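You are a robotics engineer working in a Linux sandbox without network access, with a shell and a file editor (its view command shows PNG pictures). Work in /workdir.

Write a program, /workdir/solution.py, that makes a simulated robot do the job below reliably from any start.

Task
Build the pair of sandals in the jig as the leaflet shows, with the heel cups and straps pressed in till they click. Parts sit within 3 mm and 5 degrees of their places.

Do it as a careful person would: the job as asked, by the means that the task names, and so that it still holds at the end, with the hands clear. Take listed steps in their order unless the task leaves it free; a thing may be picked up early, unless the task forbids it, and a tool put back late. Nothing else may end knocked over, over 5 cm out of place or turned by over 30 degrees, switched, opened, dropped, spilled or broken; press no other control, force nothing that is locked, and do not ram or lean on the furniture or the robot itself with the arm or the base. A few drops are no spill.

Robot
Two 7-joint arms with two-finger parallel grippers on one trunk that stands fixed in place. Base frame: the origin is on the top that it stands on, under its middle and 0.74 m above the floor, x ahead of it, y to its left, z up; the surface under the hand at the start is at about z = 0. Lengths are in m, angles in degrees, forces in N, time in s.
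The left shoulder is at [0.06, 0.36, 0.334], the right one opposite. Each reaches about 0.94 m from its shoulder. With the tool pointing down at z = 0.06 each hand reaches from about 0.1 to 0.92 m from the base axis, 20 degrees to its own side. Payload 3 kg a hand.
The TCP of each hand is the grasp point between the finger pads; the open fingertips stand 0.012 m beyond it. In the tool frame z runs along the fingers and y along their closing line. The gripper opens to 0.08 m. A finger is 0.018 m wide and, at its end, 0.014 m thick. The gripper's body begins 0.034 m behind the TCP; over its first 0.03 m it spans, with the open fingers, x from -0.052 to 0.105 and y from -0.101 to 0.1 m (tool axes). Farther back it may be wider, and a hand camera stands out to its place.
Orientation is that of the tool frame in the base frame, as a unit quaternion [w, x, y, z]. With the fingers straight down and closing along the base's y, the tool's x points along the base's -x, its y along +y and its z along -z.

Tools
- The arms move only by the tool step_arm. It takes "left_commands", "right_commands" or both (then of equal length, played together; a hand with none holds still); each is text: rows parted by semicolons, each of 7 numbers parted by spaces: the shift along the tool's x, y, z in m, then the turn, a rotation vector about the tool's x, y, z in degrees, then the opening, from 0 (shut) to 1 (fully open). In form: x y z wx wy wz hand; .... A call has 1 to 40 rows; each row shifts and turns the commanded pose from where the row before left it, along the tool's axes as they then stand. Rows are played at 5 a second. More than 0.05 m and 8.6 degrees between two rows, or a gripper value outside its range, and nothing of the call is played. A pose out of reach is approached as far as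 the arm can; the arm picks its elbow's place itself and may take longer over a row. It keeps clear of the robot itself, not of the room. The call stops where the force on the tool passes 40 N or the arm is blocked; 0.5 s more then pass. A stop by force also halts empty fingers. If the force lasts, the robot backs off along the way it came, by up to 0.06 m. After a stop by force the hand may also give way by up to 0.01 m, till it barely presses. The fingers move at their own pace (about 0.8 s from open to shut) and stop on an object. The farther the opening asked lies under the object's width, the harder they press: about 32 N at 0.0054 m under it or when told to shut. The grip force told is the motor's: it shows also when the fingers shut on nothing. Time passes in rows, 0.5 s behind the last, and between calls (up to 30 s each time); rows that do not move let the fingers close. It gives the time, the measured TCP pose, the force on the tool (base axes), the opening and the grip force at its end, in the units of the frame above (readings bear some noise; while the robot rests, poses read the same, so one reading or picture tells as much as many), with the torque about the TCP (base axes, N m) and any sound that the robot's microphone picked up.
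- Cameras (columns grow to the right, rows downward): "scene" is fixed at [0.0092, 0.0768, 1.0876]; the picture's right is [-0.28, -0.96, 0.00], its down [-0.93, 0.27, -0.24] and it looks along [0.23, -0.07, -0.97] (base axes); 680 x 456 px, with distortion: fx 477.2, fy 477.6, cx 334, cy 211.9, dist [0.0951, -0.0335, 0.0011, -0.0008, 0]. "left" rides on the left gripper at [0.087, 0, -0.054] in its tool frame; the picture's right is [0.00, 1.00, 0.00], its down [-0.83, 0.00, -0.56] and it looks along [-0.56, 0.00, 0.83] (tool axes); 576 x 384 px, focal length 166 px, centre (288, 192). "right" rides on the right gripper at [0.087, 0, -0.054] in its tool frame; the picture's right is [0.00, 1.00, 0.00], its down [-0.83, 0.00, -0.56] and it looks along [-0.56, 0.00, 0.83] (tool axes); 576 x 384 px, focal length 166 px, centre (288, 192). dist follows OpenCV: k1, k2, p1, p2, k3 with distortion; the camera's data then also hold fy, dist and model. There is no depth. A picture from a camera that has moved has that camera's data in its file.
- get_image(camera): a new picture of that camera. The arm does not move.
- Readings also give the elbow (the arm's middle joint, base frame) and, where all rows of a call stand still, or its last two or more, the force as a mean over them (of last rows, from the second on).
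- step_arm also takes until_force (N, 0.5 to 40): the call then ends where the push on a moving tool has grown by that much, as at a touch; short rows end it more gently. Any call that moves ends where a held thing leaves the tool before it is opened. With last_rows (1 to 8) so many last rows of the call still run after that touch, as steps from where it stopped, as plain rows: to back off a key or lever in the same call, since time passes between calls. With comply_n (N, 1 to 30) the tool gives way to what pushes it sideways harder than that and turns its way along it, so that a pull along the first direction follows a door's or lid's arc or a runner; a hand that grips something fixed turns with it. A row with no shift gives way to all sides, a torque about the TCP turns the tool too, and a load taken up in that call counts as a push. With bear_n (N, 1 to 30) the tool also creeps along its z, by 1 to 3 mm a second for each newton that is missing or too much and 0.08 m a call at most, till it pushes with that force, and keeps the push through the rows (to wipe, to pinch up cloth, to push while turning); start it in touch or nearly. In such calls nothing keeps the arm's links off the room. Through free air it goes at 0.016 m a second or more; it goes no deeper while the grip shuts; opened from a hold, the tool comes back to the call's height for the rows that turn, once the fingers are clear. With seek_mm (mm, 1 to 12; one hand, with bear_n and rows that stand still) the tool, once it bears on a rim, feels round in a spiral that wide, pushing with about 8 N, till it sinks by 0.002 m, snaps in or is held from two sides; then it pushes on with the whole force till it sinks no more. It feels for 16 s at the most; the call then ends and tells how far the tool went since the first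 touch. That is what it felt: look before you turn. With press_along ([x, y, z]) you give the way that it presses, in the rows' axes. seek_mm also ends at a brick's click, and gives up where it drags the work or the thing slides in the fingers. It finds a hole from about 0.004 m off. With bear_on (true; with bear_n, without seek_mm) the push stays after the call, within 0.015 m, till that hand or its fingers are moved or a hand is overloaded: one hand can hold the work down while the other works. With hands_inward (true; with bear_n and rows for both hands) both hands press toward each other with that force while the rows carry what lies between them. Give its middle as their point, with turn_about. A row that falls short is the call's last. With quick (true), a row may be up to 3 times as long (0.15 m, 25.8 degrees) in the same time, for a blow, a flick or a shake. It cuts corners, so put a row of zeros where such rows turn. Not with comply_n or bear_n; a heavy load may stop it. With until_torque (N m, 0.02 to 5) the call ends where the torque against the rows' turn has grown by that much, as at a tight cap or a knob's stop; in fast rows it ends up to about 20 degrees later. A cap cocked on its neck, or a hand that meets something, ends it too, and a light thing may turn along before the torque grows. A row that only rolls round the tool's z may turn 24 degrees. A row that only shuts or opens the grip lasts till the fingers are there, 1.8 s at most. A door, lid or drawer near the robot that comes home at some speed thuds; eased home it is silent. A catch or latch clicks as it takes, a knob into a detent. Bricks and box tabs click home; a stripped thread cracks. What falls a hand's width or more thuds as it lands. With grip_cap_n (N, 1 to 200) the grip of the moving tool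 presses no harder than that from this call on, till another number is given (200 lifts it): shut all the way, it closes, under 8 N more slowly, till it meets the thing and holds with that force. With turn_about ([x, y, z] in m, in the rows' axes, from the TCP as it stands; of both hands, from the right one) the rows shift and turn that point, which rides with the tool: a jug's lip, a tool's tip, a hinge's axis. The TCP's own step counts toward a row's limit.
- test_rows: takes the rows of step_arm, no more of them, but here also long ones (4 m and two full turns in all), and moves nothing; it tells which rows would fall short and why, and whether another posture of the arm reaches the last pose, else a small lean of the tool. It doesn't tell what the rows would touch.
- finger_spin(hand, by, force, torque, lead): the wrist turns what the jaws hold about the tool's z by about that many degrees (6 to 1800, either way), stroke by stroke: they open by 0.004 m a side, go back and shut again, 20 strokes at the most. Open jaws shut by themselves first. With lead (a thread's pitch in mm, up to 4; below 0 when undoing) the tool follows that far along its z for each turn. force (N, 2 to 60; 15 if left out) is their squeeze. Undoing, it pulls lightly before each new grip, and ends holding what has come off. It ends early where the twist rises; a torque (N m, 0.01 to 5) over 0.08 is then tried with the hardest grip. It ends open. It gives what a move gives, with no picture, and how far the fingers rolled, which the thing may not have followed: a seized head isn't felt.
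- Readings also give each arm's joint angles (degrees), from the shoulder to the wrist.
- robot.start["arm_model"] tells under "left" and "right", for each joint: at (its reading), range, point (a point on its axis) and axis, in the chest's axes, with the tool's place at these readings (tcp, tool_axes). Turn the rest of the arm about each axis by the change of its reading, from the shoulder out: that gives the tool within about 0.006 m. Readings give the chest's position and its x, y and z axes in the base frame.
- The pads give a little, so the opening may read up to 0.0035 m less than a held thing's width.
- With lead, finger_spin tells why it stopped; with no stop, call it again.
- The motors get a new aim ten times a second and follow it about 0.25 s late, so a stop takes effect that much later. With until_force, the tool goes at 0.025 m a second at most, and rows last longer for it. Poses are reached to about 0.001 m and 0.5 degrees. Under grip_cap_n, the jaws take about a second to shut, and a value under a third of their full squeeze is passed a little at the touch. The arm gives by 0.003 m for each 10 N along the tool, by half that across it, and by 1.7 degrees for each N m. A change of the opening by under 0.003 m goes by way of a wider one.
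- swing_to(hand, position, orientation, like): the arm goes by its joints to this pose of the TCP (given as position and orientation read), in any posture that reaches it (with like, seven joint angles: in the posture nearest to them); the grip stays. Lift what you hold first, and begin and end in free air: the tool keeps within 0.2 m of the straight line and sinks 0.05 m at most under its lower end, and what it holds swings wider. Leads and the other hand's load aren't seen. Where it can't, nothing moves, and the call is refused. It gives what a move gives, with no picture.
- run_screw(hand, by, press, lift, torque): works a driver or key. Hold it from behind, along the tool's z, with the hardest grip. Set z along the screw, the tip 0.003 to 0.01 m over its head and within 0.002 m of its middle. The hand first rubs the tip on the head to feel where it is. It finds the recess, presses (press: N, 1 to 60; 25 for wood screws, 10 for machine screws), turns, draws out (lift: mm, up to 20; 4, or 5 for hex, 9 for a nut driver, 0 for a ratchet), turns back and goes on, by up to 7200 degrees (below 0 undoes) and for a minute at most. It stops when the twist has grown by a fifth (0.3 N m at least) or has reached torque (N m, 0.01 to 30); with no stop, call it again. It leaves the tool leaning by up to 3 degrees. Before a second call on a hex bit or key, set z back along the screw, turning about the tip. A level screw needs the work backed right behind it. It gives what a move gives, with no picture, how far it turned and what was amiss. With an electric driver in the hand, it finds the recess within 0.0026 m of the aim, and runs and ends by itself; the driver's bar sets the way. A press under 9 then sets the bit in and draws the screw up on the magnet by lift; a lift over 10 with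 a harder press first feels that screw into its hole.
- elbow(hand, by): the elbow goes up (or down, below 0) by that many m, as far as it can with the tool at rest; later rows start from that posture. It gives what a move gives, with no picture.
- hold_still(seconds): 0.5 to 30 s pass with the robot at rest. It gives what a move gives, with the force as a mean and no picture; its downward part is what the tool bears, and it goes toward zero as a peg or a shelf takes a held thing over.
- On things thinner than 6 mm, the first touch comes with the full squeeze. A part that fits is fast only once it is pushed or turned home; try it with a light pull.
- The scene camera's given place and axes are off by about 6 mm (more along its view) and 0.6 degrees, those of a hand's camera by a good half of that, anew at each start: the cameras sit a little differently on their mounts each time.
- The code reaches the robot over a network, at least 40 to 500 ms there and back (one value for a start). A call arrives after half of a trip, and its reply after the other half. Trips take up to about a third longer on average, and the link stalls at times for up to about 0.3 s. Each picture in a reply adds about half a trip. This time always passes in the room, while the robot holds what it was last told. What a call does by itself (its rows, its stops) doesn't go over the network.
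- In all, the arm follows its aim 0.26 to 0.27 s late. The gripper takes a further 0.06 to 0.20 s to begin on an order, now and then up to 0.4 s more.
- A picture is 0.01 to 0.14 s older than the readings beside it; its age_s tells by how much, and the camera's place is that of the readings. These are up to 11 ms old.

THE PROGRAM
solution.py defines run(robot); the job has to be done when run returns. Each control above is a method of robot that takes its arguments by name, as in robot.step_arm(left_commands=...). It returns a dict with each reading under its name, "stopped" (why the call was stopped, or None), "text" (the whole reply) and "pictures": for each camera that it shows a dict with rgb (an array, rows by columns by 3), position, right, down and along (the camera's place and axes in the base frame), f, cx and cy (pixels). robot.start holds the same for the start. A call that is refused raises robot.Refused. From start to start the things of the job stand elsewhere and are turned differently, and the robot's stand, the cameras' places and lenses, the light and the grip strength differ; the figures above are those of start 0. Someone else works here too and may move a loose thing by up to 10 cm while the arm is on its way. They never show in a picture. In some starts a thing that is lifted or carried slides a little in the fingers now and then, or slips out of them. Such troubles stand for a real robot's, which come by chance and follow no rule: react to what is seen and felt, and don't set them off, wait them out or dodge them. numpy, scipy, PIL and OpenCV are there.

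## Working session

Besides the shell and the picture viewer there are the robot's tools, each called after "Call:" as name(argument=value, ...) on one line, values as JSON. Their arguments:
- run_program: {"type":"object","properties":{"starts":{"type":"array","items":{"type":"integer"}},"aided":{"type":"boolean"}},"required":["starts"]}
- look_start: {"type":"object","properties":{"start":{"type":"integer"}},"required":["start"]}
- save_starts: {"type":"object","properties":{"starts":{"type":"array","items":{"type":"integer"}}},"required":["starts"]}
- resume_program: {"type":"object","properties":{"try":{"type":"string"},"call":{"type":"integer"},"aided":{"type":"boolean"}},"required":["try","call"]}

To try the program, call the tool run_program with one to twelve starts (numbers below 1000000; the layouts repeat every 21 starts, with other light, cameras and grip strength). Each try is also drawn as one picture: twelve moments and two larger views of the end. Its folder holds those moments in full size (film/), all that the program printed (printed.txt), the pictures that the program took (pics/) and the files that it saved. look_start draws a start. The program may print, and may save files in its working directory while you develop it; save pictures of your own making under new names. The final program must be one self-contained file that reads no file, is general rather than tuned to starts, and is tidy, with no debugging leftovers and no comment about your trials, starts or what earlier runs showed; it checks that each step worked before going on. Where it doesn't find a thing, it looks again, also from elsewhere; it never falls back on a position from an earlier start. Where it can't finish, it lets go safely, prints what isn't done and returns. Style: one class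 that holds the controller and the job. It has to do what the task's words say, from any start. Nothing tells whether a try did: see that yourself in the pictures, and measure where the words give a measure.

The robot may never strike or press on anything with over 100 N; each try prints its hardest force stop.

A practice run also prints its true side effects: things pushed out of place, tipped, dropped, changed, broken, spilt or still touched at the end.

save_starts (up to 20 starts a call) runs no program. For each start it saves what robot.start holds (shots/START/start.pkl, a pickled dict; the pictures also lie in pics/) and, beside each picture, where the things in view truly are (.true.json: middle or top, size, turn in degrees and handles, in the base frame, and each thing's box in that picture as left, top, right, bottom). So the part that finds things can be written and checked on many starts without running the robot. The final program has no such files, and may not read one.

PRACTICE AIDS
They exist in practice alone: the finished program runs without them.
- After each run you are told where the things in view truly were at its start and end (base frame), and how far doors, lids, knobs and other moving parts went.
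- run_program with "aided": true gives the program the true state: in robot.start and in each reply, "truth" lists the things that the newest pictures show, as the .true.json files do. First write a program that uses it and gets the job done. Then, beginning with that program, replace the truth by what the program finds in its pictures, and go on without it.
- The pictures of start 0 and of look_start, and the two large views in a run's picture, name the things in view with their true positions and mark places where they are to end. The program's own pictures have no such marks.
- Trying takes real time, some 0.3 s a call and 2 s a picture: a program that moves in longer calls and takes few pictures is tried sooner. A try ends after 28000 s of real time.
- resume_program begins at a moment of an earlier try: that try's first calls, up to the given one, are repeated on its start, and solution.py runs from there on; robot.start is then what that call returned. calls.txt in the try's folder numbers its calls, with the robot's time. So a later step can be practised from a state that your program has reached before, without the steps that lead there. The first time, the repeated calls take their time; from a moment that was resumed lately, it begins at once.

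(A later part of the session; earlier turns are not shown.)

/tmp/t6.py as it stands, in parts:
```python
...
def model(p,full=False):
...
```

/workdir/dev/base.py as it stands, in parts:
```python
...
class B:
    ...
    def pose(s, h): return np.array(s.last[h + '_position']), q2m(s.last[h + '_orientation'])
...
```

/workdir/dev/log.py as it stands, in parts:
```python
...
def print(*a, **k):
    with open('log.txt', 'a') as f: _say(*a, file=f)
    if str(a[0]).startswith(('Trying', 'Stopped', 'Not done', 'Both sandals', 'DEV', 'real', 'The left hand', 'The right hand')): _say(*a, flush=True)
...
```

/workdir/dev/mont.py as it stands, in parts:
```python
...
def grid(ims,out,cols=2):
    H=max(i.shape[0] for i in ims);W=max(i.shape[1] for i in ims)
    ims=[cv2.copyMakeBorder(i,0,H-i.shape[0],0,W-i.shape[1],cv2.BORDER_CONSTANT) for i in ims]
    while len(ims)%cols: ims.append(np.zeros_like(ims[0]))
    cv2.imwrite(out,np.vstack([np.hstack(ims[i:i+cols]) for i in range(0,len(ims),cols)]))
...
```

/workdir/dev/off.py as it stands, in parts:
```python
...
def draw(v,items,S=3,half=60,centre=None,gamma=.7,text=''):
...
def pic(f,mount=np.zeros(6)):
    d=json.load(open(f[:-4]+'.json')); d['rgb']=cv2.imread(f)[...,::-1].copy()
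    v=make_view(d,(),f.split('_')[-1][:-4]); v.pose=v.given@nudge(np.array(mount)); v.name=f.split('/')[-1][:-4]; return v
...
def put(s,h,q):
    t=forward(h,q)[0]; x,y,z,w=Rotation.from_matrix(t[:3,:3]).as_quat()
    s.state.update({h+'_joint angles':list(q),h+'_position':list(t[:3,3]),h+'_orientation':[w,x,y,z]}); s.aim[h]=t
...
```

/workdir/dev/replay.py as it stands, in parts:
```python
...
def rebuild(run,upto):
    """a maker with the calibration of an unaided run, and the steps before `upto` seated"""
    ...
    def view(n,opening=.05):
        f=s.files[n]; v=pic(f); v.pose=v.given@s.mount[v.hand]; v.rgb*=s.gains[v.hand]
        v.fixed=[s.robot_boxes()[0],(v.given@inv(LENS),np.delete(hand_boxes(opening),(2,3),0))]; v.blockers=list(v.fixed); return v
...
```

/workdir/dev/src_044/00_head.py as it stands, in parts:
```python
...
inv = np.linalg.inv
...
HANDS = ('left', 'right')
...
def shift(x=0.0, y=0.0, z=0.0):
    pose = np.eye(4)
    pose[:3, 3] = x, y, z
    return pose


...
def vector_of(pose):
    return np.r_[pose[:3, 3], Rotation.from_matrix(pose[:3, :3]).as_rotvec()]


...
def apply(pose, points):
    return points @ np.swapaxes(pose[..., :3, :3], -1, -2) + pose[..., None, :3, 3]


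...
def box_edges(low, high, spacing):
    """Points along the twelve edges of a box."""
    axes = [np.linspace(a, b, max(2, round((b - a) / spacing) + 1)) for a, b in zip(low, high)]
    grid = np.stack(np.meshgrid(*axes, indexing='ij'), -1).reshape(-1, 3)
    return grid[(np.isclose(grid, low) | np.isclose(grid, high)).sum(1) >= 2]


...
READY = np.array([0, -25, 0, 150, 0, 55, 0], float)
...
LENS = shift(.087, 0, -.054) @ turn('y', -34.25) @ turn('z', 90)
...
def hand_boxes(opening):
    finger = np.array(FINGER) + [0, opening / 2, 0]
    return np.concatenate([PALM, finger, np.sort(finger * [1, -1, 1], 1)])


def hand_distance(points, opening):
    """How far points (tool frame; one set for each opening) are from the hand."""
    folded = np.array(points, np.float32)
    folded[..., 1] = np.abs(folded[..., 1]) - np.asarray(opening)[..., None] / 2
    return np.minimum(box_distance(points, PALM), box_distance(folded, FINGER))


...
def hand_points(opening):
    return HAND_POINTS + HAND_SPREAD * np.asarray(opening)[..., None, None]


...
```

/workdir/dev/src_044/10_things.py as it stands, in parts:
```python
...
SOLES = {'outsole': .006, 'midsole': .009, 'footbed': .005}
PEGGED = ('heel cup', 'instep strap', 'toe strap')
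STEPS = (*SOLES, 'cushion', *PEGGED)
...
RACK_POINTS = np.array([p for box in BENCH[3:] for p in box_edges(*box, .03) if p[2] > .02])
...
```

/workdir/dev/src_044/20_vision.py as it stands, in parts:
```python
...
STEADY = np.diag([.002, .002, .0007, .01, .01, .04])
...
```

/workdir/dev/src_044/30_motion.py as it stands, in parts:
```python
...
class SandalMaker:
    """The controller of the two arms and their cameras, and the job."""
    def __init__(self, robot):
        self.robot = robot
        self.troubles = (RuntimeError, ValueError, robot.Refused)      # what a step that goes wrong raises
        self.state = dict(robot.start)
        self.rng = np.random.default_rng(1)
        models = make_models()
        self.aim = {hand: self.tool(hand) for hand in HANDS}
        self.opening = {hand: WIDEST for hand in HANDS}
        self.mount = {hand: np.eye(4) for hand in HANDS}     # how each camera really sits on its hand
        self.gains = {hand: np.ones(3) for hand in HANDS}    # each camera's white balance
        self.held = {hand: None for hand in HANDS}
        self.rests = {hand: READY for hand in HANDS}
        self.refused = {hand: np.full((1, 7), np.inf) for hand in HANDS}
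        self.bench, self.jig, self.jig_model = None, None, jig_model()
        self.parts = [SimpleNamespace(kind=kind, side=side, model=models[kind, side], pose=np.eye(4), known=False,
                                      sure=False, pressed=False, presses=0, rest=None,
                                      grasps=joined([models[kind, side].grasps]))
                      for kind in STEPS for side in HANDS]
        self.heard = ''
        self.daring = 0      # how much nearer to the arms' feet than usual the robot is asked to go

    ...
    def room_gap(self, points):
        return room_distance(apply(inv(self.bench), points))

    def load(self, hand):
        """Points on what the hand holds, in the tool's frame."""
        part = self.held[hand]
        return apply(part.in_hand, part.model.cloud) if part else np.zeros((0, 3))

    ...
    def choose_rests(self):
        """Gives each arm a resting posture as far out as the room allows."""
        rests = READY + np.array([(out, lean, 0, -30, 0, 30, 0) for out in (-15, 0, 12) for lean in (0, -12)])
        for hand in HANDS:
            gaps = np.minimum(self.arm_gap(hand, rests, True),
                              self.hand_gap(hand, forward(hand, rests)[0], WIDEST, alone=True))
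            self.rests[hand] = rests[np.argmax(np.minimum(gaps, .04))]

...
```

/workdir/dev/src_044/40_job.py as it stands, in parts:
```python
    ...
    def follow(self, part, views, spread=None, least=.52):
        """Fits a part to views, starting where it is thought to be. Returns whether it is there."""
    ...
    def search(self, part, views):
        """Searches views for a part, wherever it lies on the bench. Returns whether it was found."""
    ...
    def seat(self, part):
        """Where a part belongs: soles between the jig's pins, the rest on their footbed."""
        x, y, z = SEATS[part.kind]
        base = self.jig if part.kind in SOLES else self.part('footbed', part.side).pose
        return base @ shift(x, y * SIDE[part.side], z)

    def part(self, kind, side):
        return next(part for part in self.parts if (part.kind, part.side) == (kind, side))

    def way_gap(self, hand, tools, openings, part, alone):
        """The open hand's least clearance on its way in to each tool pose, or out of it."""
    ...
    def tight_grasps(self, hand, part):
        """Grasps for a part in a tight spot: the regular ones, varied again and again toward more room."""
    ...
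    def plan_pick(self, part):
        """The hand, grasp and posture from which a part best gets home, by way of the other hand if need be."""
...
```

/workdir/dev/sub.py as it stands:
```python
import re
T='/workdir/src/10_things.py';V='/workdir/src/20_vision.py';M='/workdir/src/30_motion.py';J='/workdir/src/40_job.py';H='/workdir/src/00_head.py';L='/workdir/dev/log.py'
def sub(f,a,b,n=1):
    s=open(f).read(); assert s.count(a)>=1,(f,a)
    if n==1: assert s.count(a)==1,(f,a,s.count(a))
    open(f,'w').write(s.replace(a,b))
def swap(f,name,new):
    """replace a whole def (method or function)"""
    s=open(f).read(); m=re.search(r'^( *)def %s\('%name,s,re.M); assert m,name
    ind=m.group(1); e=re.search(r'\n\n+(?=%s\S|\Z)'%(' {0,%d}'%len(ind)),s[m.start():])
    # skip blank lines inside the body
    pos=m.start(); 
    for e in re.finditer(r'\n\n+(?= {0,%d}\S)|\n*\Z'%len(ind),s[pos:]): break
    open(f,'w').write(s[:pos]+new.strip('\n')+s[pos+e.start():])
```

View /workdir/v/a.png

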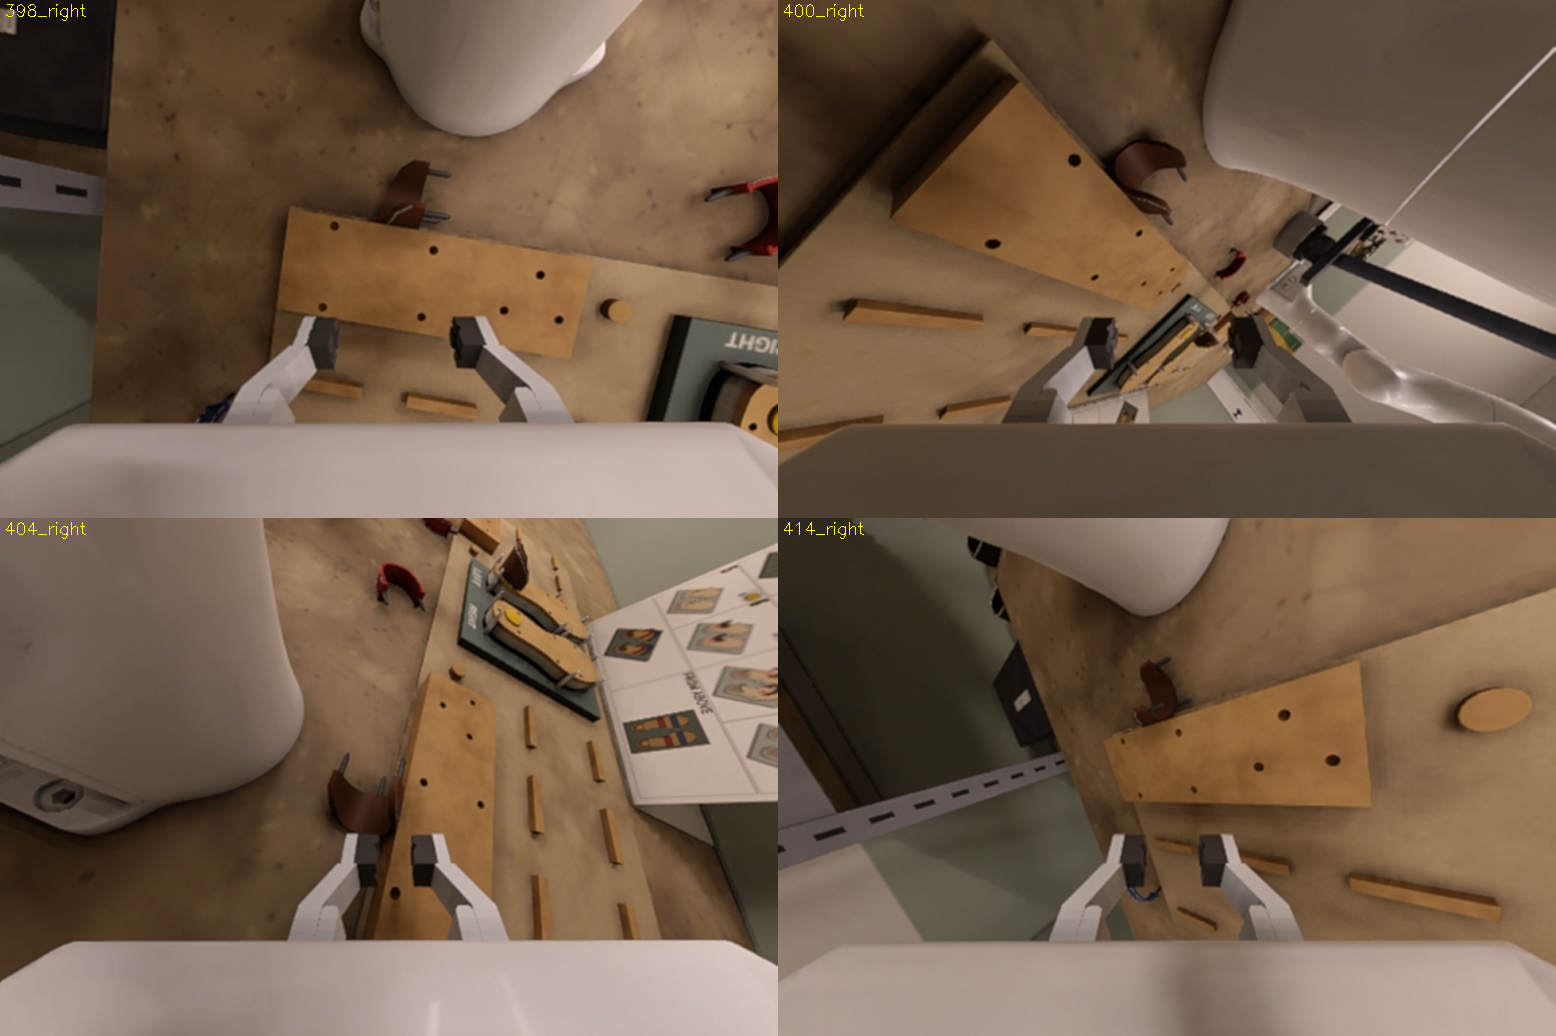

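```bash
cd /workdir; export OMP_NUM_THREADS=1 OPENBLAS_NUM_THREADS=1; cat > /tmp/r41.py <<'EOF'
exec(open('dev/replay.py').read())
s=rebuild('runs/044_start41','heel cup')
print(vector_of(s.jig)*1e3, [vector_of(s.mount[h])*1e3 for h in HANDS])
pl=s.part('heel cup','left'); pl.pose=s.seat(pl); pl.known=pl.sure=pl.pressed=True
p=s.part('heel cup','right')
for h in HANDS: put(s,h,READY)
s.choose_rests()
for h in HANDS: put(s,h,s.rests[h])
vs=[s.view(398),s.view(400)]
print(s.search(p,vs)); print(p.pose, apply(p.pose,p.model.middle[None])*1e3)
vs=[s.view(398),s.view(400),s.view(404,.02),s.view(414,.03)]
s.follow(p,vs[:2]); print(apply(p.pose,p.model.middle[None])*1e3, apply(p.pose,p.model.cloud)[:,2].min()*1e3)
s.follow(p,vs[2:3],STEADY); print(apply(p.pose,p.model.middle[None])*1e3)
grid([draw(v,[(p.model,p.pose)]) for v in vs],'v/a.png',4)
T=vs[2].given@inv(LENS); print(T, T[:3,3]*1e3)
for b in np.arange(0,.0351,.005):
    t=T@shift(z=b); pts=apply(t,hand_points(.018)); g=s.room_gap(pts); print(b,'room',g.min()*1e3,pts[g.argmin()]*1e3,'cup',hand_distance(apply(inv(t)@p.pose,p.model.cloud),.018).min()*1e3)
s.note=None; s.view=None; s.far=None
pickle.dump({k:v for k,v in vars(s).items() if k not in('robot','troubles','views','note','view')},open('/tmp/s41.pkl','wb'))
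EOF
timeout 500 python3 /tmp/r41.py; grep -n "^BENCH" -B2 -A22 src/*.py | cut -c1-170; grep -n "def room_distance" -A10 src/*.py; grep -n "^FINGER\|^PALM" -A4 src/00_head.py; grep -n "def hand_points" -A12 src/00_head.py; grep -n "def varied" -A40 src/*.py | cut -d- -f3-
```

```text
jig 0.89 [ 0.37 -0.06  0.    0.   -0.    0.  ] 
[367.14 -59.69  -0.31   0.61   0.94  -0.26] [array([ 1.98, -2.17, -0.1 , -5.02, -5.58,  3.55]), array([-2.32,  2.58, -7.27, -0.7 , -2.9 ,  3.82])]
fit right heel cup 0.85 moved 475.67 [-106.3  -271.37  -20.74   50.    -92.76   92.98]
True
[[-0.55 -0.84 -0.    0.19]
 [ 0.    0.   -1.   -0.38]
 [ 0.84 -0.55  0.    0.02]
 [ 0.    0.    0.    1.  ]] [[ 194.95 -399.08   19.55]]
fit right heel cup 0.85 moved 0.08 [-106.32 -271.36  -20.74   50.01  -92.7    92.9 ]
[[ 194.92 -399.07   19.55]] -0.7348117759759452
fit right heel cup 0.87 moved 1.03 [-106.06 -272.04  -20.64   50.51  -92.57   93.29]
[[ 195.33 -399.74   19.66]]
[[-0.42  0.91 -0.01  0.21]
 [ 0.48  0.23  0.85 -0.43]
 [ 0.77  0.35 -0.53  0.06]
 [ 0.    0.    0.    1.  ]] [ 205.72 -433.24   63.3 ]
0.0 room 16.795312985777855 [ 215.18 -493.43   38.17] cup 24.488352
0.005 room 11.818261817097664 [ 215.14 -489.18   35.53] cup 19.807617
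0.01 room 6.874640006572008 [ 215.1  -484.93   32.9 ] cup 15.329838
0.015 room 2.202219795435667 [ 215.06 -480.68   30.26] cup 11.298946
0.02 room 1.0324567556381226 [ 215.02 -476.43   27.63] cup 7.80547
0.025 room 1.0716915130615234 [ 214.98 -472.18   25.  ] cup 6.073943
0.03 room 1.1109411716461182 [ 214.94 -467.93   22.36] cup 5.241085
0.035 room 1.0521002113819122 [ 240.3  -457.3    29.62] cup 4.7422156
src/10_things.py-38-# The bench, from the table under the jig's middle: the table, the board, the jig's plate, then on both
src/10_things.py-39-# sides a rack, the soles' two rails and a cushion's stand. Beyond it lies what the arms keep out of.
src/10_things.py:40:BENCH = np.concatenate([
src/10_things.py-41-    [((-2, -2, -1), (2, 2, 0)), ((-.155, -.43, -.01), (.155, .43, .009)), ((-.12, -.105, 0), (.12, .105, .021))],
src/10_things.py-42-    both_sides([((-.151, .19, 0), (-.074, .42, .029)), ((-.018, .148, 0), (-.01, .408, .017)),
src/10_things.py-43-                ((.09, .148, 0), (.098, .408, .017)), ((-.123, .147, 0), (-.107, .163, .017))])])
src/10_things.py-44-BEYOND = [((.36, -2, -1), (2, 2, 2)), ((-2, -2, -1), (2, -.63, 2)), ((-2, .585, -1), (2, 2, .05)),
src/10_things.py-45-          ((-2, .76, -1), (2, 2, .3))]
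src/10_things.py-46-PINS = both_sides([((x - .003, .0497 + y, .02), (x + .003, .0557 + y, .05)) for x, y in MM * np.array(
src/10_things.py-47-    [(85.3, -27.8), (85.3, 21.7), (30.5, -41.6), (30.5, 42.9), (-89, -23.1), (-89, 22.4)])])
src/10_things.py-48-JIG_BALLS = np.array([(*pin.mean(0)[:2], z, .003) for pin in PINS for z in (.03, .039, .047)]
src/10_things.py-49-                     + [(*p, 0) for p in box_edges(*BENCH[2], .03) if p[2] > .02])
src/10_things.py-50-RACK_POINTS = np.array([p for box in BENCH[3:] for p in box_edges(*box, .03) if p[2] > .02])
src/10_things.py-51-
src/10_things.py-52-
src/10_things.py-53-def room_distance(points):
src/10_things.py-54-    """How far points (bench frame) are from the bench, the leaning leaflet and the room around them."""
src/10_things.py-55-    x, y, z = np.moveaxis(points, -1, 0)
src/10_things.py-56-    leaflet = np.maximum(np.maximum(.94 * (.168 + .36 * z - x), z - .27), np.abs(y) - .38)
src/10_things.py-57-    nearest = np.minimum(box_distance(points, BEYOND), np.minimum(leaflet, z - .029))
src/10_things.py-58-    low = z < .07
src/10_things.py-59-    nearest[low] = np.minimum(box_distance(points[low], np.concatenate([BENCH, BEYOND])), leaflet[low])
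src/10_things.py-60-    return nearest
src/10_things.py-61-
src/10_things.py-62-
src/10_things.py:53:def room_distance(points):
src/10_things.py-54-    """How far points (bench frame) are from the bench, the leaning leaflet and the room around them."""
src/10_things.py-55-    x, y, z = np.moveaxis(points, -1, 0)
src/10_things.py-56-    leaflet = np.maximum(np.maximum(.94 * (.168 + .36 * z - x), z - .27), np.abs(y) - .38)
src/10_things.py-57-    nearest = np.minimum(box_distance(points, BEYOND), np.minimum(leaflet, z - .029))
src/10_things.py-58-    low = z < .07
src/10_things.py-59-    nearest[low] = np.minimum(box_distance(points[low], np.concatenate([BENCH, BEYOND])), leaflet[low])
src/10_things.py-60-    return nearest
src/10_things.py-61-
src/10_things.py-62-
src/10_things.py-63-def over_jig(jig, points):
116:PALM = [((-.032, -.102, -.105), (.032, .102, -.034)), ((-.052, -.014, -.066), (-.03, .014, -.038)),
117-        ((.072, -.015, -.078), (.107, .015, -.040)), ((.03, -.006, -.095), (.08, .006, -.06)),
118-        ((-.012, -.1, -.125), (.012, .1, -.105))]
119-TIP = .013
120:FINGER = [((-.009, 0, 0), (.009, .016, TIP)), ((-.0095, 0, -.011), (.0095, .021, 0)),
121-          ((-.0105, .001, -.036), (.0105, .0265, -.011))]
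122-HAND_BALLS = np.array([(.092, 0, -.069, .018), (-.028, 0, -.052, .027)] + [
123-    (0, side * y, z, r) for y, z, r in ((.081, -.053, .022), (.043, -.06, .028), (.088, -.1, .014),
124-                                        (.01, 0, .013), (.013, -.025, .014)) for side in (1, -1)])
--
190:PALM_POINTS = np.vstack([box_edges(*box, .026) for box in PALM[:3]])
191:FINGER_POINTS = np.vstack([box_edges(*box, .007 + .003 * i) for i, box in enumerate(FINGER)])
192-HAND_POINTS = np.vstack([PALM_POINTS, FINGER_POINTS, FINGER_POINTS * [1, -1, 1]])
193-HAND_SPREAD = np.repeat([(0, 0, 0), (0, .5, 0), (0, -.5, 0)], [len(PALM_POINTS)] + 2 * [len(FINGER_POINTS)], 0)
194-
195-
196:def hand_points(opening):
197-    return HAND_POINTS + HAND_SPREAD * np.asarray(opening)[..., None, None]
198-
199-
200-def hand_balls(opening):
201-    """The middles of the spheres that fill the hand; the last four ride on the fingers."""
202-    spread = np.zeros((len(HAND_BALLS), 3))
203-    spread[-4:, 1] = .5, -.5, .5, -.5
204-    return HAND_BALLS[:, :3] + spread * np.asarray(opening)[..., None, None]
205-
206-
207-def ball_gaps(middles, radii, others, other_radii):
208-    """The least distance between two sets of spheres, for many postures."""
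src/10_things.py:179:def varied(model, index, strays):
    """Grasps that stray a little from regular ones, and how safe each is: its bite, and its room round the part."""
    regular = chosen(model.grasps, index)
    tools = regular.tools @ nudge(strays)
    local = np.float32(apply(inv(tools), model.fine[::2]))
    x, y, z = np.moveaxis(local, -1, 0)
    bite = np.minimum(.009 - np.abs(x), .011 - np.abs(z - .001)) * (np.abs(y) < regular.widths[:, None] / 2 + .008)
    low, high = np.where(bite > 0, y, .04).min(1, keepdims=True), np.where(bite > 0, y, -.04).max(1, keepdims=True)
    widths, centres = np.abs(high - low)[:, 0], (high + low) / 2 * (0, 1, 0, 0, 0, 0)
    openings = np.minimum(widths + .009, WIDEST - .001)
    centred = local[:, ::2] - centres[:, None, :3]
    safety = np.min([(bite * (np.abs(y - side) < .002)).max(1) - .002 for side in (low, high)]
                    + [hand_distance(centred + (0, 0, back), openings).min(1) for back in (0, .01, .025)], 0)
    costs = regular.costs + 60 + 250 * norm(strays[:, [3, 5]], axis=1)
    return (SimpleNamespace(tools=tools @ nudge(centres), widths=widths, openings=openings, costs=costs),
            np.where(np.abs(widths - regular.widths) < .004, safety, -1))


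def strap_model(kind, span, height):
    """An arched band on two flanged feet, each with a peg."""
    angles = np.linspace(0, np.pi, 400)
    arch = np.c_[0 * angles, span * np.sign(np.cos(angles)) * np.abs(np.cos(angles)) ** .77,
                 .0023 + (height - .0023) * np.abs(np.sin(angles)) ** .77]
    length = np.r_[0, np.cumsum(norm(np.diff(arch, axis=0), axis=1))]
    arch = np.stack([np.interp(np.linspace(0, length[-1], 25), length, axis) for axis in arch.T], 1)
    outward = unit(np.cross(np.gradient(arch, axis=0), (1, 0, 0)))
    corners = ((1, 1), (-1, 1), (-1, -1), (1, -1))
    band = np.stack([arch + (.01 * a, 0, 0) + outward * .0015 * b for a, b in corners], 1)
    feet = [np.array([[(.0097 * a, y + .004 * b, z) for a, b in corners] for z in (0, .0023)]) for y in (span, -span)]
    model = swept_model(kind, [band] + feet, [(0, span), (0, -span)])
    model.top = arch[12] + (0, 0, .0015)
    across = [grasps_round(model, arch[i], np.array([1.0, 0, 0]), (0, .004), 2.5 * abs(i - 12))
              for i in range(3, 22, 3)]
    pinches = [grasps_round(model, arch[i], outward[i], (.003, .006), 0, .009)
               for i in (3, 4, 6, 10, 12, 14, 18, 20, 21)]
    by_the_feet = grasps_round(model, np.array([0, 0, .001]), np.array([0, 1.0, 0]), (.003, .008), 30)
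    return with_grasps(model, *across, *pinches, by_the_feet, by_the_pegs(model),
                       grasps_at(model, shift(z=TIP + .0045) @ DOWN, 25))


def cup_model():
```

View /workdir/v/a.png

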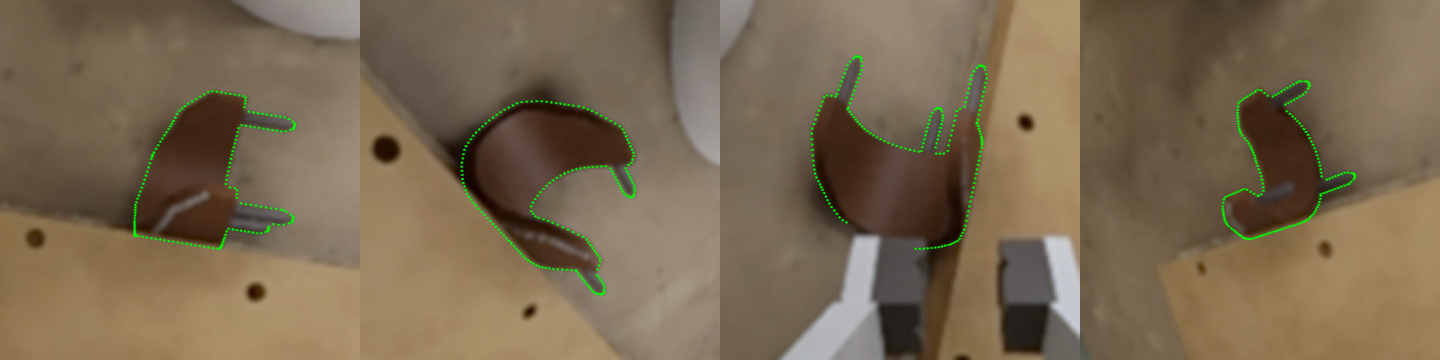

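```bash
cd /workdir; export OMP_NUM_THREADS=1 OPENBLAS_NUM_THREADS=1; cat > /tmp/l41.py <<'EOF'
exec(open('dev/replay.py').read())
def load41():
    s=SandalMaker(SimpleNamespace(Refused=KeyError,start=pickle.load(open('shots/0/start.pkl','rb'))))
    d=pickle.load(open('/tmp/s41.pkl','rb'))
    for p,k in zip(s.parts,d.pop('parts')): vars(p).update(vars(k))
    vars(s).update(d); s.note=lambda *a,**k: None
    return s
def fine_gap(s,t,opening):
    pts=np.vstack([box_edges(*b,.001) for b in hand_boxes(opening)]); w=apply(t,pts); g=s.room_gap(w); return g.min()*1e3,pts[g.argmin()]*1e3
EOF
cat > /tmp/r.py <<'EOF'
exec(open('/tmp/l41.py').read())
s=load41(); p=s.part('heel cup','right')
for n in (404,419,432,448,462):
    T=pic('runs/044_start41/pics/%d_right.png'%n).given@inv(LENS)
    print(n,T[:3,3]*1e3,T[:3,2],[fine_gap(s,T@shift(z=b),.018) for b in (.025,.035)])
print(s.plan_pick(p))
for s.daring in (0,.003,.006,.009):
    t0=time.time(); g=s.tight_grasps('right',p); T=p.pose@g.tools
    print('daring',s.daring,len(T),time.time()-t0)
    if len(T):
        w=s.way_gap('right',T,g.openings,p,True)
        for i in list(range(len(T)))[::3][:10]: print('  ',T[i,:3,3]*1e3,T[i,:3,2],T[i,:3,1],'w %.1f gap %.1f cost %.0f'%(g.widths[i]*1e3,w[i]*1e3,g.costs[i]),fine_gap(s,T[i],g.openings[i]))
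EOF
timeout 500 python3 /tmp/r.py; sed -n 96,115p src/00_head.py; grep -n "def cup_model" -A28 src/10_things.py | cut -d- -f2-;  grep -n "def grasps_round" -A22 src/10_things.py | cut -d- -f2-; grep -n "def by_the_pegs" -A12 src/10_things.py | cut -d- -f2-; nproc
```

```text
404 [ 205.72 -433.24   63.3 ] [-0.01  0.85 -0.53] [(np.float64(-2.1723322570323944), array([-52., -10., -38.])), (np.float64(-6.029011681675911), array([-52.,  -6., -38.]))]
419 [ 205.95 -433.99   62.73] [-0.    0.84 -0.54] [(np.float64(-2.286357805132866), array([-52., -10., -38.])), (np.float64(-6.239419803023338), array([-52.,  -6., -38.]))]
432 [ 207.85 -434.36   61.27] [ 0.01  0.81 -0.58] [(np.float64(-2.049088478088379), array([-52., -11., -38.])), (np.float64(-6.230037659406662), array([-52.,  -6., -38.]))]
448 [ 207.15 -434.84   60.86] [ 0.01  0.82 -0.57] [(np.float64(-2.3817457258701324), array([-52.,  -9., -38.])), (np.float64(-6.7672207951545715), array([-52.,  -5., -38.]))]
462 [ 204.64 -433.23   62.57] [ 0.01  0.83 -0.55] [(np.float64(-1.2462008744478226), array([-52.,  -9., -38.])), (np.float64(-5.328387022018433), array([-52.,  -5., -38.]))]
None
daring 0 3 2.871487855911255
   [ 206.97 -405.48   43.82] [ 0.    0.83 -0.56] [0.92 0.22 0.33] w 7.0 gap 1.4 cost 172 (np.float64(-4.9744099378585815), array([-52.,  -7., -38.]))
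daring 0.003 6 2.8709499835968018
   [ 206.47 -404.85   44.74] [ 0.01  0.82 -0.57] [0.92 0.22 0.32] w 7.1 gap 2.6 cost 172 (np.float64(-3.354700282216072), array([-52.,  -7., -38.]))
   [ 206.34 -401.27   44.41] [-0.    0.83 -0.55] [0.92 0.22 0.33] w 8.1 gap 1.4 cost 174 (np.float64(-5.078377202153206), array([-52.,  -6., -38.]))
daring 0.006 6 2.7669103145599365
   [ 206.65 -404.78   44.02] [ 0.02  0.8  -0.6 ] [0.93 0.21 0.31] w 7.2 gap 3.5 cost 173 (np.float64(-2.199072390794754), array([-52.,  -7., -38.]))
   [ 206.8  -402.09   43.32] [ 0.03  0.82 -0.57] [0.92 0.21 0.34] w 8.0 gap 2.4 cost 170 (np.float64(-4.3145231902599335), array([-52.,  -6., -38.]))
daring 0.009 6 2.737241268157959
   [ 206.04 -403.59   44.6 ] [ 0.04  0.8  -0.6 ] [0.92 0.2  0.33] w 7.0 gap 4.3 cost 168 (np.float64(-1.5899427235126495), array([-52.,  -7., -38.]))
   [ 206.37 -399.37   43.29] [ 0.02  0.8  -0.59] [0.92 0.22 0.32] w 8.3 gap 3.1 cost 175 (np.float64(-3.300890326499939), array([-52.,  -7., -38.]))
READY = np.array([0, -25, 0, 150, 0, 55, 0], float)
BALLS = [np.array(balls) for balls in (      # x, y, z, radius of the spheres that fill each link
    [(0, 0, -.17, .059), (0, 0, -.125, .058), (0, -.02, -.07, .058), (0, -.035, 0, .058), (0, -.072, 0, .055)],
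    [(0, 0, .035, .058), (0, 0, .072, .055), (0, -.07, .025, .058), (0, -.12, 0, .058), (0, -.165, 0, .057)],
    [(0, 0, -.105, .057), (.01, .005, -.06, .055), (.05, .03, -.025, .054), (.0825, .025, 0, .054),
     (.0825, .06, 0, .052)],
    [(0, 0, .025, .054), (0, 0, .06, .052), (-.04, .03, .03, .054), (-.0825, .06, 0, .055), (-.0825, .1, 0, .056)],
    [(0, 0, -.225, .056), (0, .04, -.18, .046), (0, .075, -.14, .034), (0, .085, -.1, .032), (0, .09, -.055, .036),
     (0, .078, 0, .05), (0, .035, 0, .05)],
    [(0, 0, .005, .049), (.045, 0, .005, .045), (.088, .035, 0, .046), (.088, -.012, 0, .046)],
    [(0, 0, .068, .046), (0, .045, .08, .028), (0, .068, .083, .022)])]
RADII = np.concatenate([balls[:, 3] for balls in BALLS])
LINK_OF = np.concatenate([[i] * len(balls) for i, balls in enumerate(BALLS)])
FEET = np.array([(.06 + x, .36 * side + y, z, r) for side in (1, -1) for x, y, z, r in
                 ((0, 0, .01, .073), (0, 0, .06, .067), (0, 0, .11, .062), (-.01, .06, 0, .035),
                  (-.01, -.06, 0, .035), (-.07, 0, .04, .085))])
SHY_FEET = np.array([(.06, .36 * side, z, r) for side in (1, -1) for z, r in      # what the robot keeps out of
                     ((0, .11), (.045, .106), (.085, .106), (.121, .106))])
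MAST = np.array([(0, 0, z, .03) for z in np.arange(.2, 1.0, .04)] + [(0, 0, 1.0, .12)]
                + [(.005, 0, z, .055) for z in (.01, .05, .09, .13)] + [(.04, 0, .13, .035)])
219:def cup_model():
    """A wall bent to a U, highest at the back, on three pegs."""
    angles = np.radians(np.arange(0, 91, 15))
    half = np.r_[np.c_[2 - 20.15 * np.cos(angles), 20.45 * np.sin(angles), 0 * angles],
                 [(x, 20.5, 0) for x in (5.5, 9, 12.4, 15.9, 19.3)]]
    line = MM * np.r_[half[:0:-1] * (1, -1, 1), half]
    heights = MM * np.array([32.1, 31.4, 30.5, 29.7, 28.9, 26.4, 23.9, 22.6, 21.6, 19.1, 15.5, 11.9])
    rise = np.r_[heights[:0:-1], heights][:, None] * (0, 0, 1)
    outward = unit(np.cross((0, 0, 1), np.gradient(line, axis=0)))
    wall = np.stack([line + outward * .00215 * a + rise * b for a, b in ((1, 0), (1, 1), (-1, 1), (-1, 0))], 1)
    model = swept_model('heel cup', [wall], [(-.018, 0), (.0124, .0205), (.0124, -.0205)])
    model.top = np.array([-.013, 0, .0321])
    across = [grasps_round(model, MM * np.array(point), np.array([0, 1.0, 0]), (0, .004), 0)
              for point in ((4, 0, 14), (7, 0, 10))]
    pinches = [grasps_round(model, line[i] + rise[i] - (0, 0, .009), outward[i], (0, .003), 10, .009)
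               for i in (4, 7, 9, 11, 13, 15, 18)]
    edgeways = [grasps_round(model, line[i] + rise[i] / 2, np.array([0, 0, 1.0]), (0,), 60) for i in (6, 8, 14, 16)]
    return with_grasps(model, *across, *pinches, *edgeways, by_the_pegs(model))


def sole_model(kind, side):
    """A flat sole with its holes, gripped across the waist."""
    mirror, thickness = (1, SIDE[side], 1), SOLES[kind]
    bottom = np.c_[OUTLINE, np.zeros(len(OUTLINE))] * mirror
    top = bottom + (0, 0, thickness)
    holes = {'outsole': [], 'midsole': PEG_HOLES, 'footbed': [*PEG_HOLES, CUSHION_HOLE]}[kind]
    rim = solid_edges(np.array([bottom, top]))[len(top):] if kind == 'outsole' else line_edges(top)
    edges = np.concatenate([rim] + [line_edges(ring(*hole * mirror, thickness, 14 if hole[2] < .01 else 36), True)
                                    for hole in holes])
133:def grasps_round(model, middle, closing, depths, cost, reach=.04):
    """Grasps that close along an axis on a point, coming from all round that axis."""
    first = unit(np.cross(closing, (1, 0, 0) if abs(closing[0]) < .9 else (0, 1, 0)))
    angles = np.radians(np.arange(0, 360, 15))[:, None]
    ways = first * np.cos(angles) + np.cross(closing, first) * np.sin(angles)
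    for depth in depths:
        for tool in frames(middle - ways * (.002 + depth), closing, ways):
            yield from grasps_at(model, tool, cost + 1500 * depth, reach)


def grasps_at(model, tool, cost, reach=.04, spare=.014):
    """The grasp at a tool pose, centred on what lies between the pads, with the camera to either side."""
    local = apply(inv(tool), model.fine)
    held = local[(np.abs(local - (0, 0, .002)) < (.009, reach, .01)).all(1), 1]
    if len(held) < 6 or np.ptp(held) > max(.0085, 4 * reach - .04):
        return
    width, centre = np.ptp(held), (held.max() + held.min()) / 2
    opening, local = min(width + spare, WIDEST - .001), local - (0, centre, 0)
    passing = np.concatenate([local[::2] + (0, 0, back) for back in (0, .012, .03)])
    if hand_distance(local, width).min() > -.0008 and hand_distance(passing, opening).min() > .0025:
        for flip in (0, 180):
            yield tool @ shift(y=centre) @ turn('z', flip), width, opening, cost + 4000 * width * (width < .01)

157:def by_the_pegs(model):
    """Grasps on each peg, closing on it from four sides."""
    for tip in model.tips:
        for closing in ring(0, 0, 1, 0, 8)[:4]:
            yield from grasps_round(model, tip + (0, 0, .007), closing, (.003,), 50, .009)


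def with_grasps(model, *sets):
    tools, widths, openings, costs = map(np.array, zip(*(grasp for grasps in sets for grasp in grasps)))
    model.grasps = SimpleNamespace(tools=tools, widths=widths, openings=openings, costs=costs)
    return model


1
```

```bash
cd /workdir; export OMP_NUM_THREADS=1 OPENBLAS_NUM_THREADS=1; cat > /tmp/e.py <<'EOF'
exec(open('dev/sub.py').read())
sub(T,"for p in box_edges(*box, .03) if p[2] > .02])","for p in box_edges(*box, .005) if p[2] > .025])")
EOF
python3 /tmp/e.py; grep -n "def box_edges" -A10 src/00_head.py; cat > /tmp/r.py <<'EOF'
exec(open('/tmp/l41.py').read())
s=load41(); p=s.part('heel cup','right'); print(len(RACK_POINTS),[len(q.model.cloud) for q in s.parts[::2]])
t0=time.time();print(s.plan_pick(p),time.time()-t0)
for s.daring in (0,.003,.006,.009):
  for h in HANDS:
    t0=time.time(); g=s.tight_grasps(h,p); T=p.pose@g.tools
    print(h,'daring',s.daring,len(T),time.time()-t0)
    if len(T):
        w=s.way_gap(h,T,g.openings,p,True)
        for i in list(range(len(T)))[::3][:10]: print('  ',T[i,:3,3]*1e3,T[i,:3,2],T[i,:3,1],'w %.1f gap %.1f cost %.0f'%(g.widths[i]*1e3,w[i]*1e3,g.costs[i]),fine_gap(s,T[i],g.openings[i]))
EOF
timeout 500 python3 /tmp/r.py; cat dev/log.py; cat dev/mk.sh
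```

```text
79:def box_edges(low, high, spacing):
80-    """Points along the twelve edges of a box."""
81-    axes = [np.linspace(a, b, max(2, round((b - a) / spacing) + 1)) for a, b in zip(low, high)]
82-    grid = np.stack(np.meshgrid(*axes, indexing='ij'), -1).reshape(-1, 3)
83-    return grid[(np.isclose(grid, low) | np.isclose(grid, high)).sum(1) >= 2]
84-
85-
86-# ---------------------------------------------------------------- the arms (the left one mirrors the right)
87-
88-DOWN = np.diag([-1.0, 1.0, -1.0, 1.0])
89-MIRROR = np.diag([1.0, -1.0, 1.0, 1.0])
244 [126, 148, 355, 10, 162, 120, 116]
None 0.4355580806732178
left daring 0 0 2.600963830947876
right daring 0 0 2.589046001434326
left daring 0.003 0 2.4180073738098145
right daring 0.003 0 2.72717547416687
left daring 0.006 0 2.5732462406158447
right daring 0.006 3 2.715205430984497
   [ 206.25 -404.6    45.03] [ 0.04  0.78 -0.63] [0.93 0.21 0.32] w 7.2 gap 2.0 cost 172 (np.float64(0.536779931280762), array([-52.,  -9., -38.]))
left daring 0.009 0 3.0935020446777344
right daring 0.009 6 2.5044162273406982
   [ 206.22 -404.63   45.08] [ 0.05  0.77 -0.64] [0.94 0.19 0.3 ] w 7.6 gap 2.8 cost 174 (np.float64(1.6276525566354394), array([-52.,  -8., -38.]))
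   [ 204.97 -399.82   46.55] [ 0.03  0.79 -0.61] [0.92 0.22 0.33] w 7.7 gap 1.9 cost 174 (np.float64(0.8087774040177464), array([-52.,  -9., -38.]))


import pickle as _pk, time as _tm, traceback as _tb
np.set_printoptions(precision=4, suppress=True, linewidth=200)
_say = print
def print(*a, **k):
    with open('log.txt', 'a') as f: _say(*a, file=f)
    if str(a[0]).startswith(('Trying', 'Stopped', 'Not done', 'Both sandals', 'DEV', 'real', 'The left hand', 'The right hand')): _say(*a, flush=True)
_n = [0]; _t0 = _tm.time()
def _draw(v, model, pose, text):
    c = apply(pose, model.middle[None])[0]; half = int(np.clip((.12 if model.kind in SOLES else .06) * v.focal / max(in_camera(v, c)[2], .03), 30, 190))
    u0 = np.clip(np.round(project(v, c)).astype(int) - half, 0, v.size - 2 * half); S = 150 / half
    im = cv2.resize((255 * (np.clip(v.rgb[u0[1]:u0[1] + 2 * half, u0[0]:u0[0] + 2 * half, ::-1], 0, 255) / 255.) ** .7).astype(np.uint8), (300, 300), interpolation=cv2.INTER_CUBIC)
    for q in np.clip((outline(v, model, pose)[2] - u0 + .5) * S - .5, -99, 999): cv2.circle(im, tuple(int(x) for x in np.round(q * 16)), 8, (0, 255, 0), -1, cv2.LINE_AA, 4)
    cv2.putText(im, text, (3, 14), 0, .45, (0, 255, 255), 1)
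    return im
def _note(s, *a, part=None, fit=None):
    tag = ''
    if fit is not None:
        _n[0] += 1; tag = 'f%03d' % _n[0]
        vs = s.views if len(s.views) <= 3 else nearest(s.views, fit.pose[:3, 3])
        if vs: cv2.imwrite(tag + '.jpg', np.hstack([_draw(v, part.model, fit.pose, '%s %s %s %.2f' % (tag, v.hand[0], part.kind, fit.score)) for v in vs]))
        if fit.score < .62 or KEEP:
            with open(tag + '.pkl', 'wb') as f: _pk.dump({'views': [{k: (np.round(x).astype(np.uint8) if k == 'rgb' else x) for k, x in vars(v).items() if k not in ('masks', 'covers', 'fixed')} for v in vs], 'kind': part.kind, 'side': part.side, 'from': part.pose, 'to': fit.pose, 'jig': s.jig, 'parts': [(p.kind, p.side, p.pose, p.known) for p in s.parts]}, f)
        a += (np.round(vector_of(inv(s.jig) @ fit.pose) * [1e3, 1e3, 1e3, 57.3, 57.3, 57.3], 1),)
    print('%5.0f c%d %s' % (s.state['time_s'], _calls[0], tag), *['%.4g' % x if isinstance(x, float) else ' '.join(x.split())[:30] if isinstance(x, str) else x for x in a], flush=True)
SandalMaker.note = _note
_calls = [0]
class _Counted:
    def __init__(s, r): s._r = r; s.start = r.start; s.Refused = r.Refused
    def __getattr__(s, k):
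        def call(**a):
            _calls[0] += 1
            try: out = getattr(s._r, k)(**a)
            except s._r.Refused as e: print('      refused c%d' % _calls[0], k, str(e)[:110], np.round(a.get('like', []))); raise
            if out.get('stopped') or out.get('heard'): print('      c%d %s stopped=%s heard=%s' % (_calls[0], k, str(out.get("stopped"))[:95], out.get('heard')))
            return out
        return call
KEEP = False
TROUBLES = 12
_troubles = [0]
_back_off, _complete, _prepare = SandalMaker.back_off, SandalMaker.complete, SandalMaker.prepare
def _counted_back_off(s):
    _troubles[0] += 1
    print('      ' + ' <- '.join('%s:%d' % (f.name, f.lineno) for f in _tb.extract_tb(__import__('sys').exc_info()[2])[::-1][:5]))
    if _troubles[0] >= TROUBLES: raise SystemError('too many troubles')
    _back_off(s)
def _saved_complete(s, part):
    if not s.is_home(part):
        keep = {k: v for k, v in vars(s).items() if k not in ('robot', 'views', 'state', 'parts', 'jig_model')}
        keep['readings'] = {k: v for k, v in s.state.items() if k.startswith(('left_', 'right_', 'time'))}
        keep['parts'] = [{k: v for k, v in vars(p).items() if k not in ('model', 'grasps')} for p in s.parts]
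        with open('state_%d.pkl' % _calls[0], 'wb') as f: _pk.dump(keep, f)
        print('==== %s %s from call %d' % (part.side, part.kind, _calls[0]))
    _complete(s, part)
def _resumed(s):
    if s.state['time_s'] < 5: return _prepare(s)
    import glob
    def miss(f):
        r = _pk.load(open(f, 'rb')).get('readings')
        return 1e9 if r is None else sum(np.abs(np.array(r[h + '_joint angles']) - s.joints(h)).max() for h in HANDS) + .1 * abs(r['time_s'] - s.state['time_s'])
    RESUME = min(glob.glob('/workdir/runs/*/state_*.pkl'), key=miss); print('resuming', RESUME, miss(RESUME))
    keep = _pk.load(open(RESUME, 'rb'))
    for p, k in zip(s.parts, keep.pop('parts')):
        k.pop('failures', 0); vars(p).update(k); p.presses = 0
    keep.pop('readings'); keep.pop('rests', 0); vars(s).update(keep); s.choose_rests(); [setattr(p, 'pressed', True) for p in s.parts if p.known and apart(p.model, p.pose, s.seat(p)) < .003]; _calls[0] = int(RESUME[:-4].split('_')[-1])
SandalMaker.back_off, SandalMaker.complete, SandalMaker.prepare = _counted_back_off, _saved_complete, _resumed
def run(robot):
    SandalMaker(_Counted(robot)).run()
#!/bin/bash
# mk.sh limit [extra files]
cd /workdir; L=$1; shift
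(cat src/*.py dev/log.py "$@"; echo "LIMIT_S = $L"; cat dev/guard.py) > solution.py; python3 -c "import solution"
```

```bash
cd /workdir; sed -n 1,78p src/00_head.py
```

```text
"""Builds the pair of child's sandals in the jig, step by step as the leaflet shows."""
import math
from contextlib import suppress
from types import SimpleNamespace

import cv2
import numpy as np
from scipy import ndimage, signal
from scipy.spatial import cKDTree
from scipy.spatial.transform import Rotation

inv = np.linalg.inv
norm = np.linalg.norm
HANDS = ('left', 'right')
OTHER = {'left': 'right', 'right': 'left'}
SIDE = {'left': 1, 'right': -1}


# ---------------------------------------------------------------- poses (4 x 4 matrices)

def shift(x=0.0, y=0.0, z=0.0):
    pose = np.eye(4)
    pose[:3, 3] = x, y, z
    return pose


def turn(axis, degrees):
    pose = np.eye(4)
    pose[:3, :3] = Rotation.from_euler(axis, degrees, degrees=True).as_matrix()
    return pose


def nudge(vector):
    """The pose of a shift and a rotation vector, or those of many."""
    vector = np.asarray(vector, float)
    pose = np.tile(np.eye(4), vector.shape[:-1] + (1, 1))
    pose[..., :3, :3], pose[..., :3, 3] = Rotation.from_rotvec(vector[..., 3:6]).as_matrix(), vector[..., :3]
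    return pose


def vector_of(pose):
    return np.r_[pose[:3, 3], Rotation.from_matrix(pose[:3, :3]).as_rotvec()]


def frames(origin, y, z):
    """Poses from their origins and their y and z axes."""
    origin, y, z = np.broadcast_arrays(origin, y, z)
    poses = np.zeros(origin.shape[:-1] + (4, 4))
    poses[..., :3, :] = np.stack([np.cross(y, z), y, z, origin], -1)
    poses[..., 3, 3] = 1
    return poses


def unit(vectors):
    return vectors / np.maximum(norm(vectors, axis=-1, keepdims=True), 1e-12)


def gap(a, b):
    """Distance and angle (degrees) between two poses."""
    step = vector_of(inv(a) @ b)
    return norm(step[:3]), math.degrees(norm(step[3:]))


def apply(pose, points):
    return points @ np.swapaxes(pose[..., :3, :3], -1, -2) + pose[..., None, :3, 3]


def box_distance(points, boxes):
    """Signed distance of points from the nearest of some boxes (low corner, high corner)."""
    x, y, z = np.ascontiguousarray(np.moveaxis(points, -1, 0), np.float32)
    nearest = np.full(x.shape, np.inf, np.float32)
    for low, high in np.asarray(boxes, np.float32):
        dx, dy, dz = (np.maximum(low[i] - v, v - high[i]) for i, v in enumerate((x, y, z)))
        outside = np.sqrt(np.maximum(dx, 0) ** 2 + np.maximum(dy, 0) ** 2 + np.maximum(dz, 0) ** 2)
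        nearest = np.minimum(nearest, outside + np.minimum(np.maximum(np.maximum(dx, dy), dz), 0))
    return nearest
```

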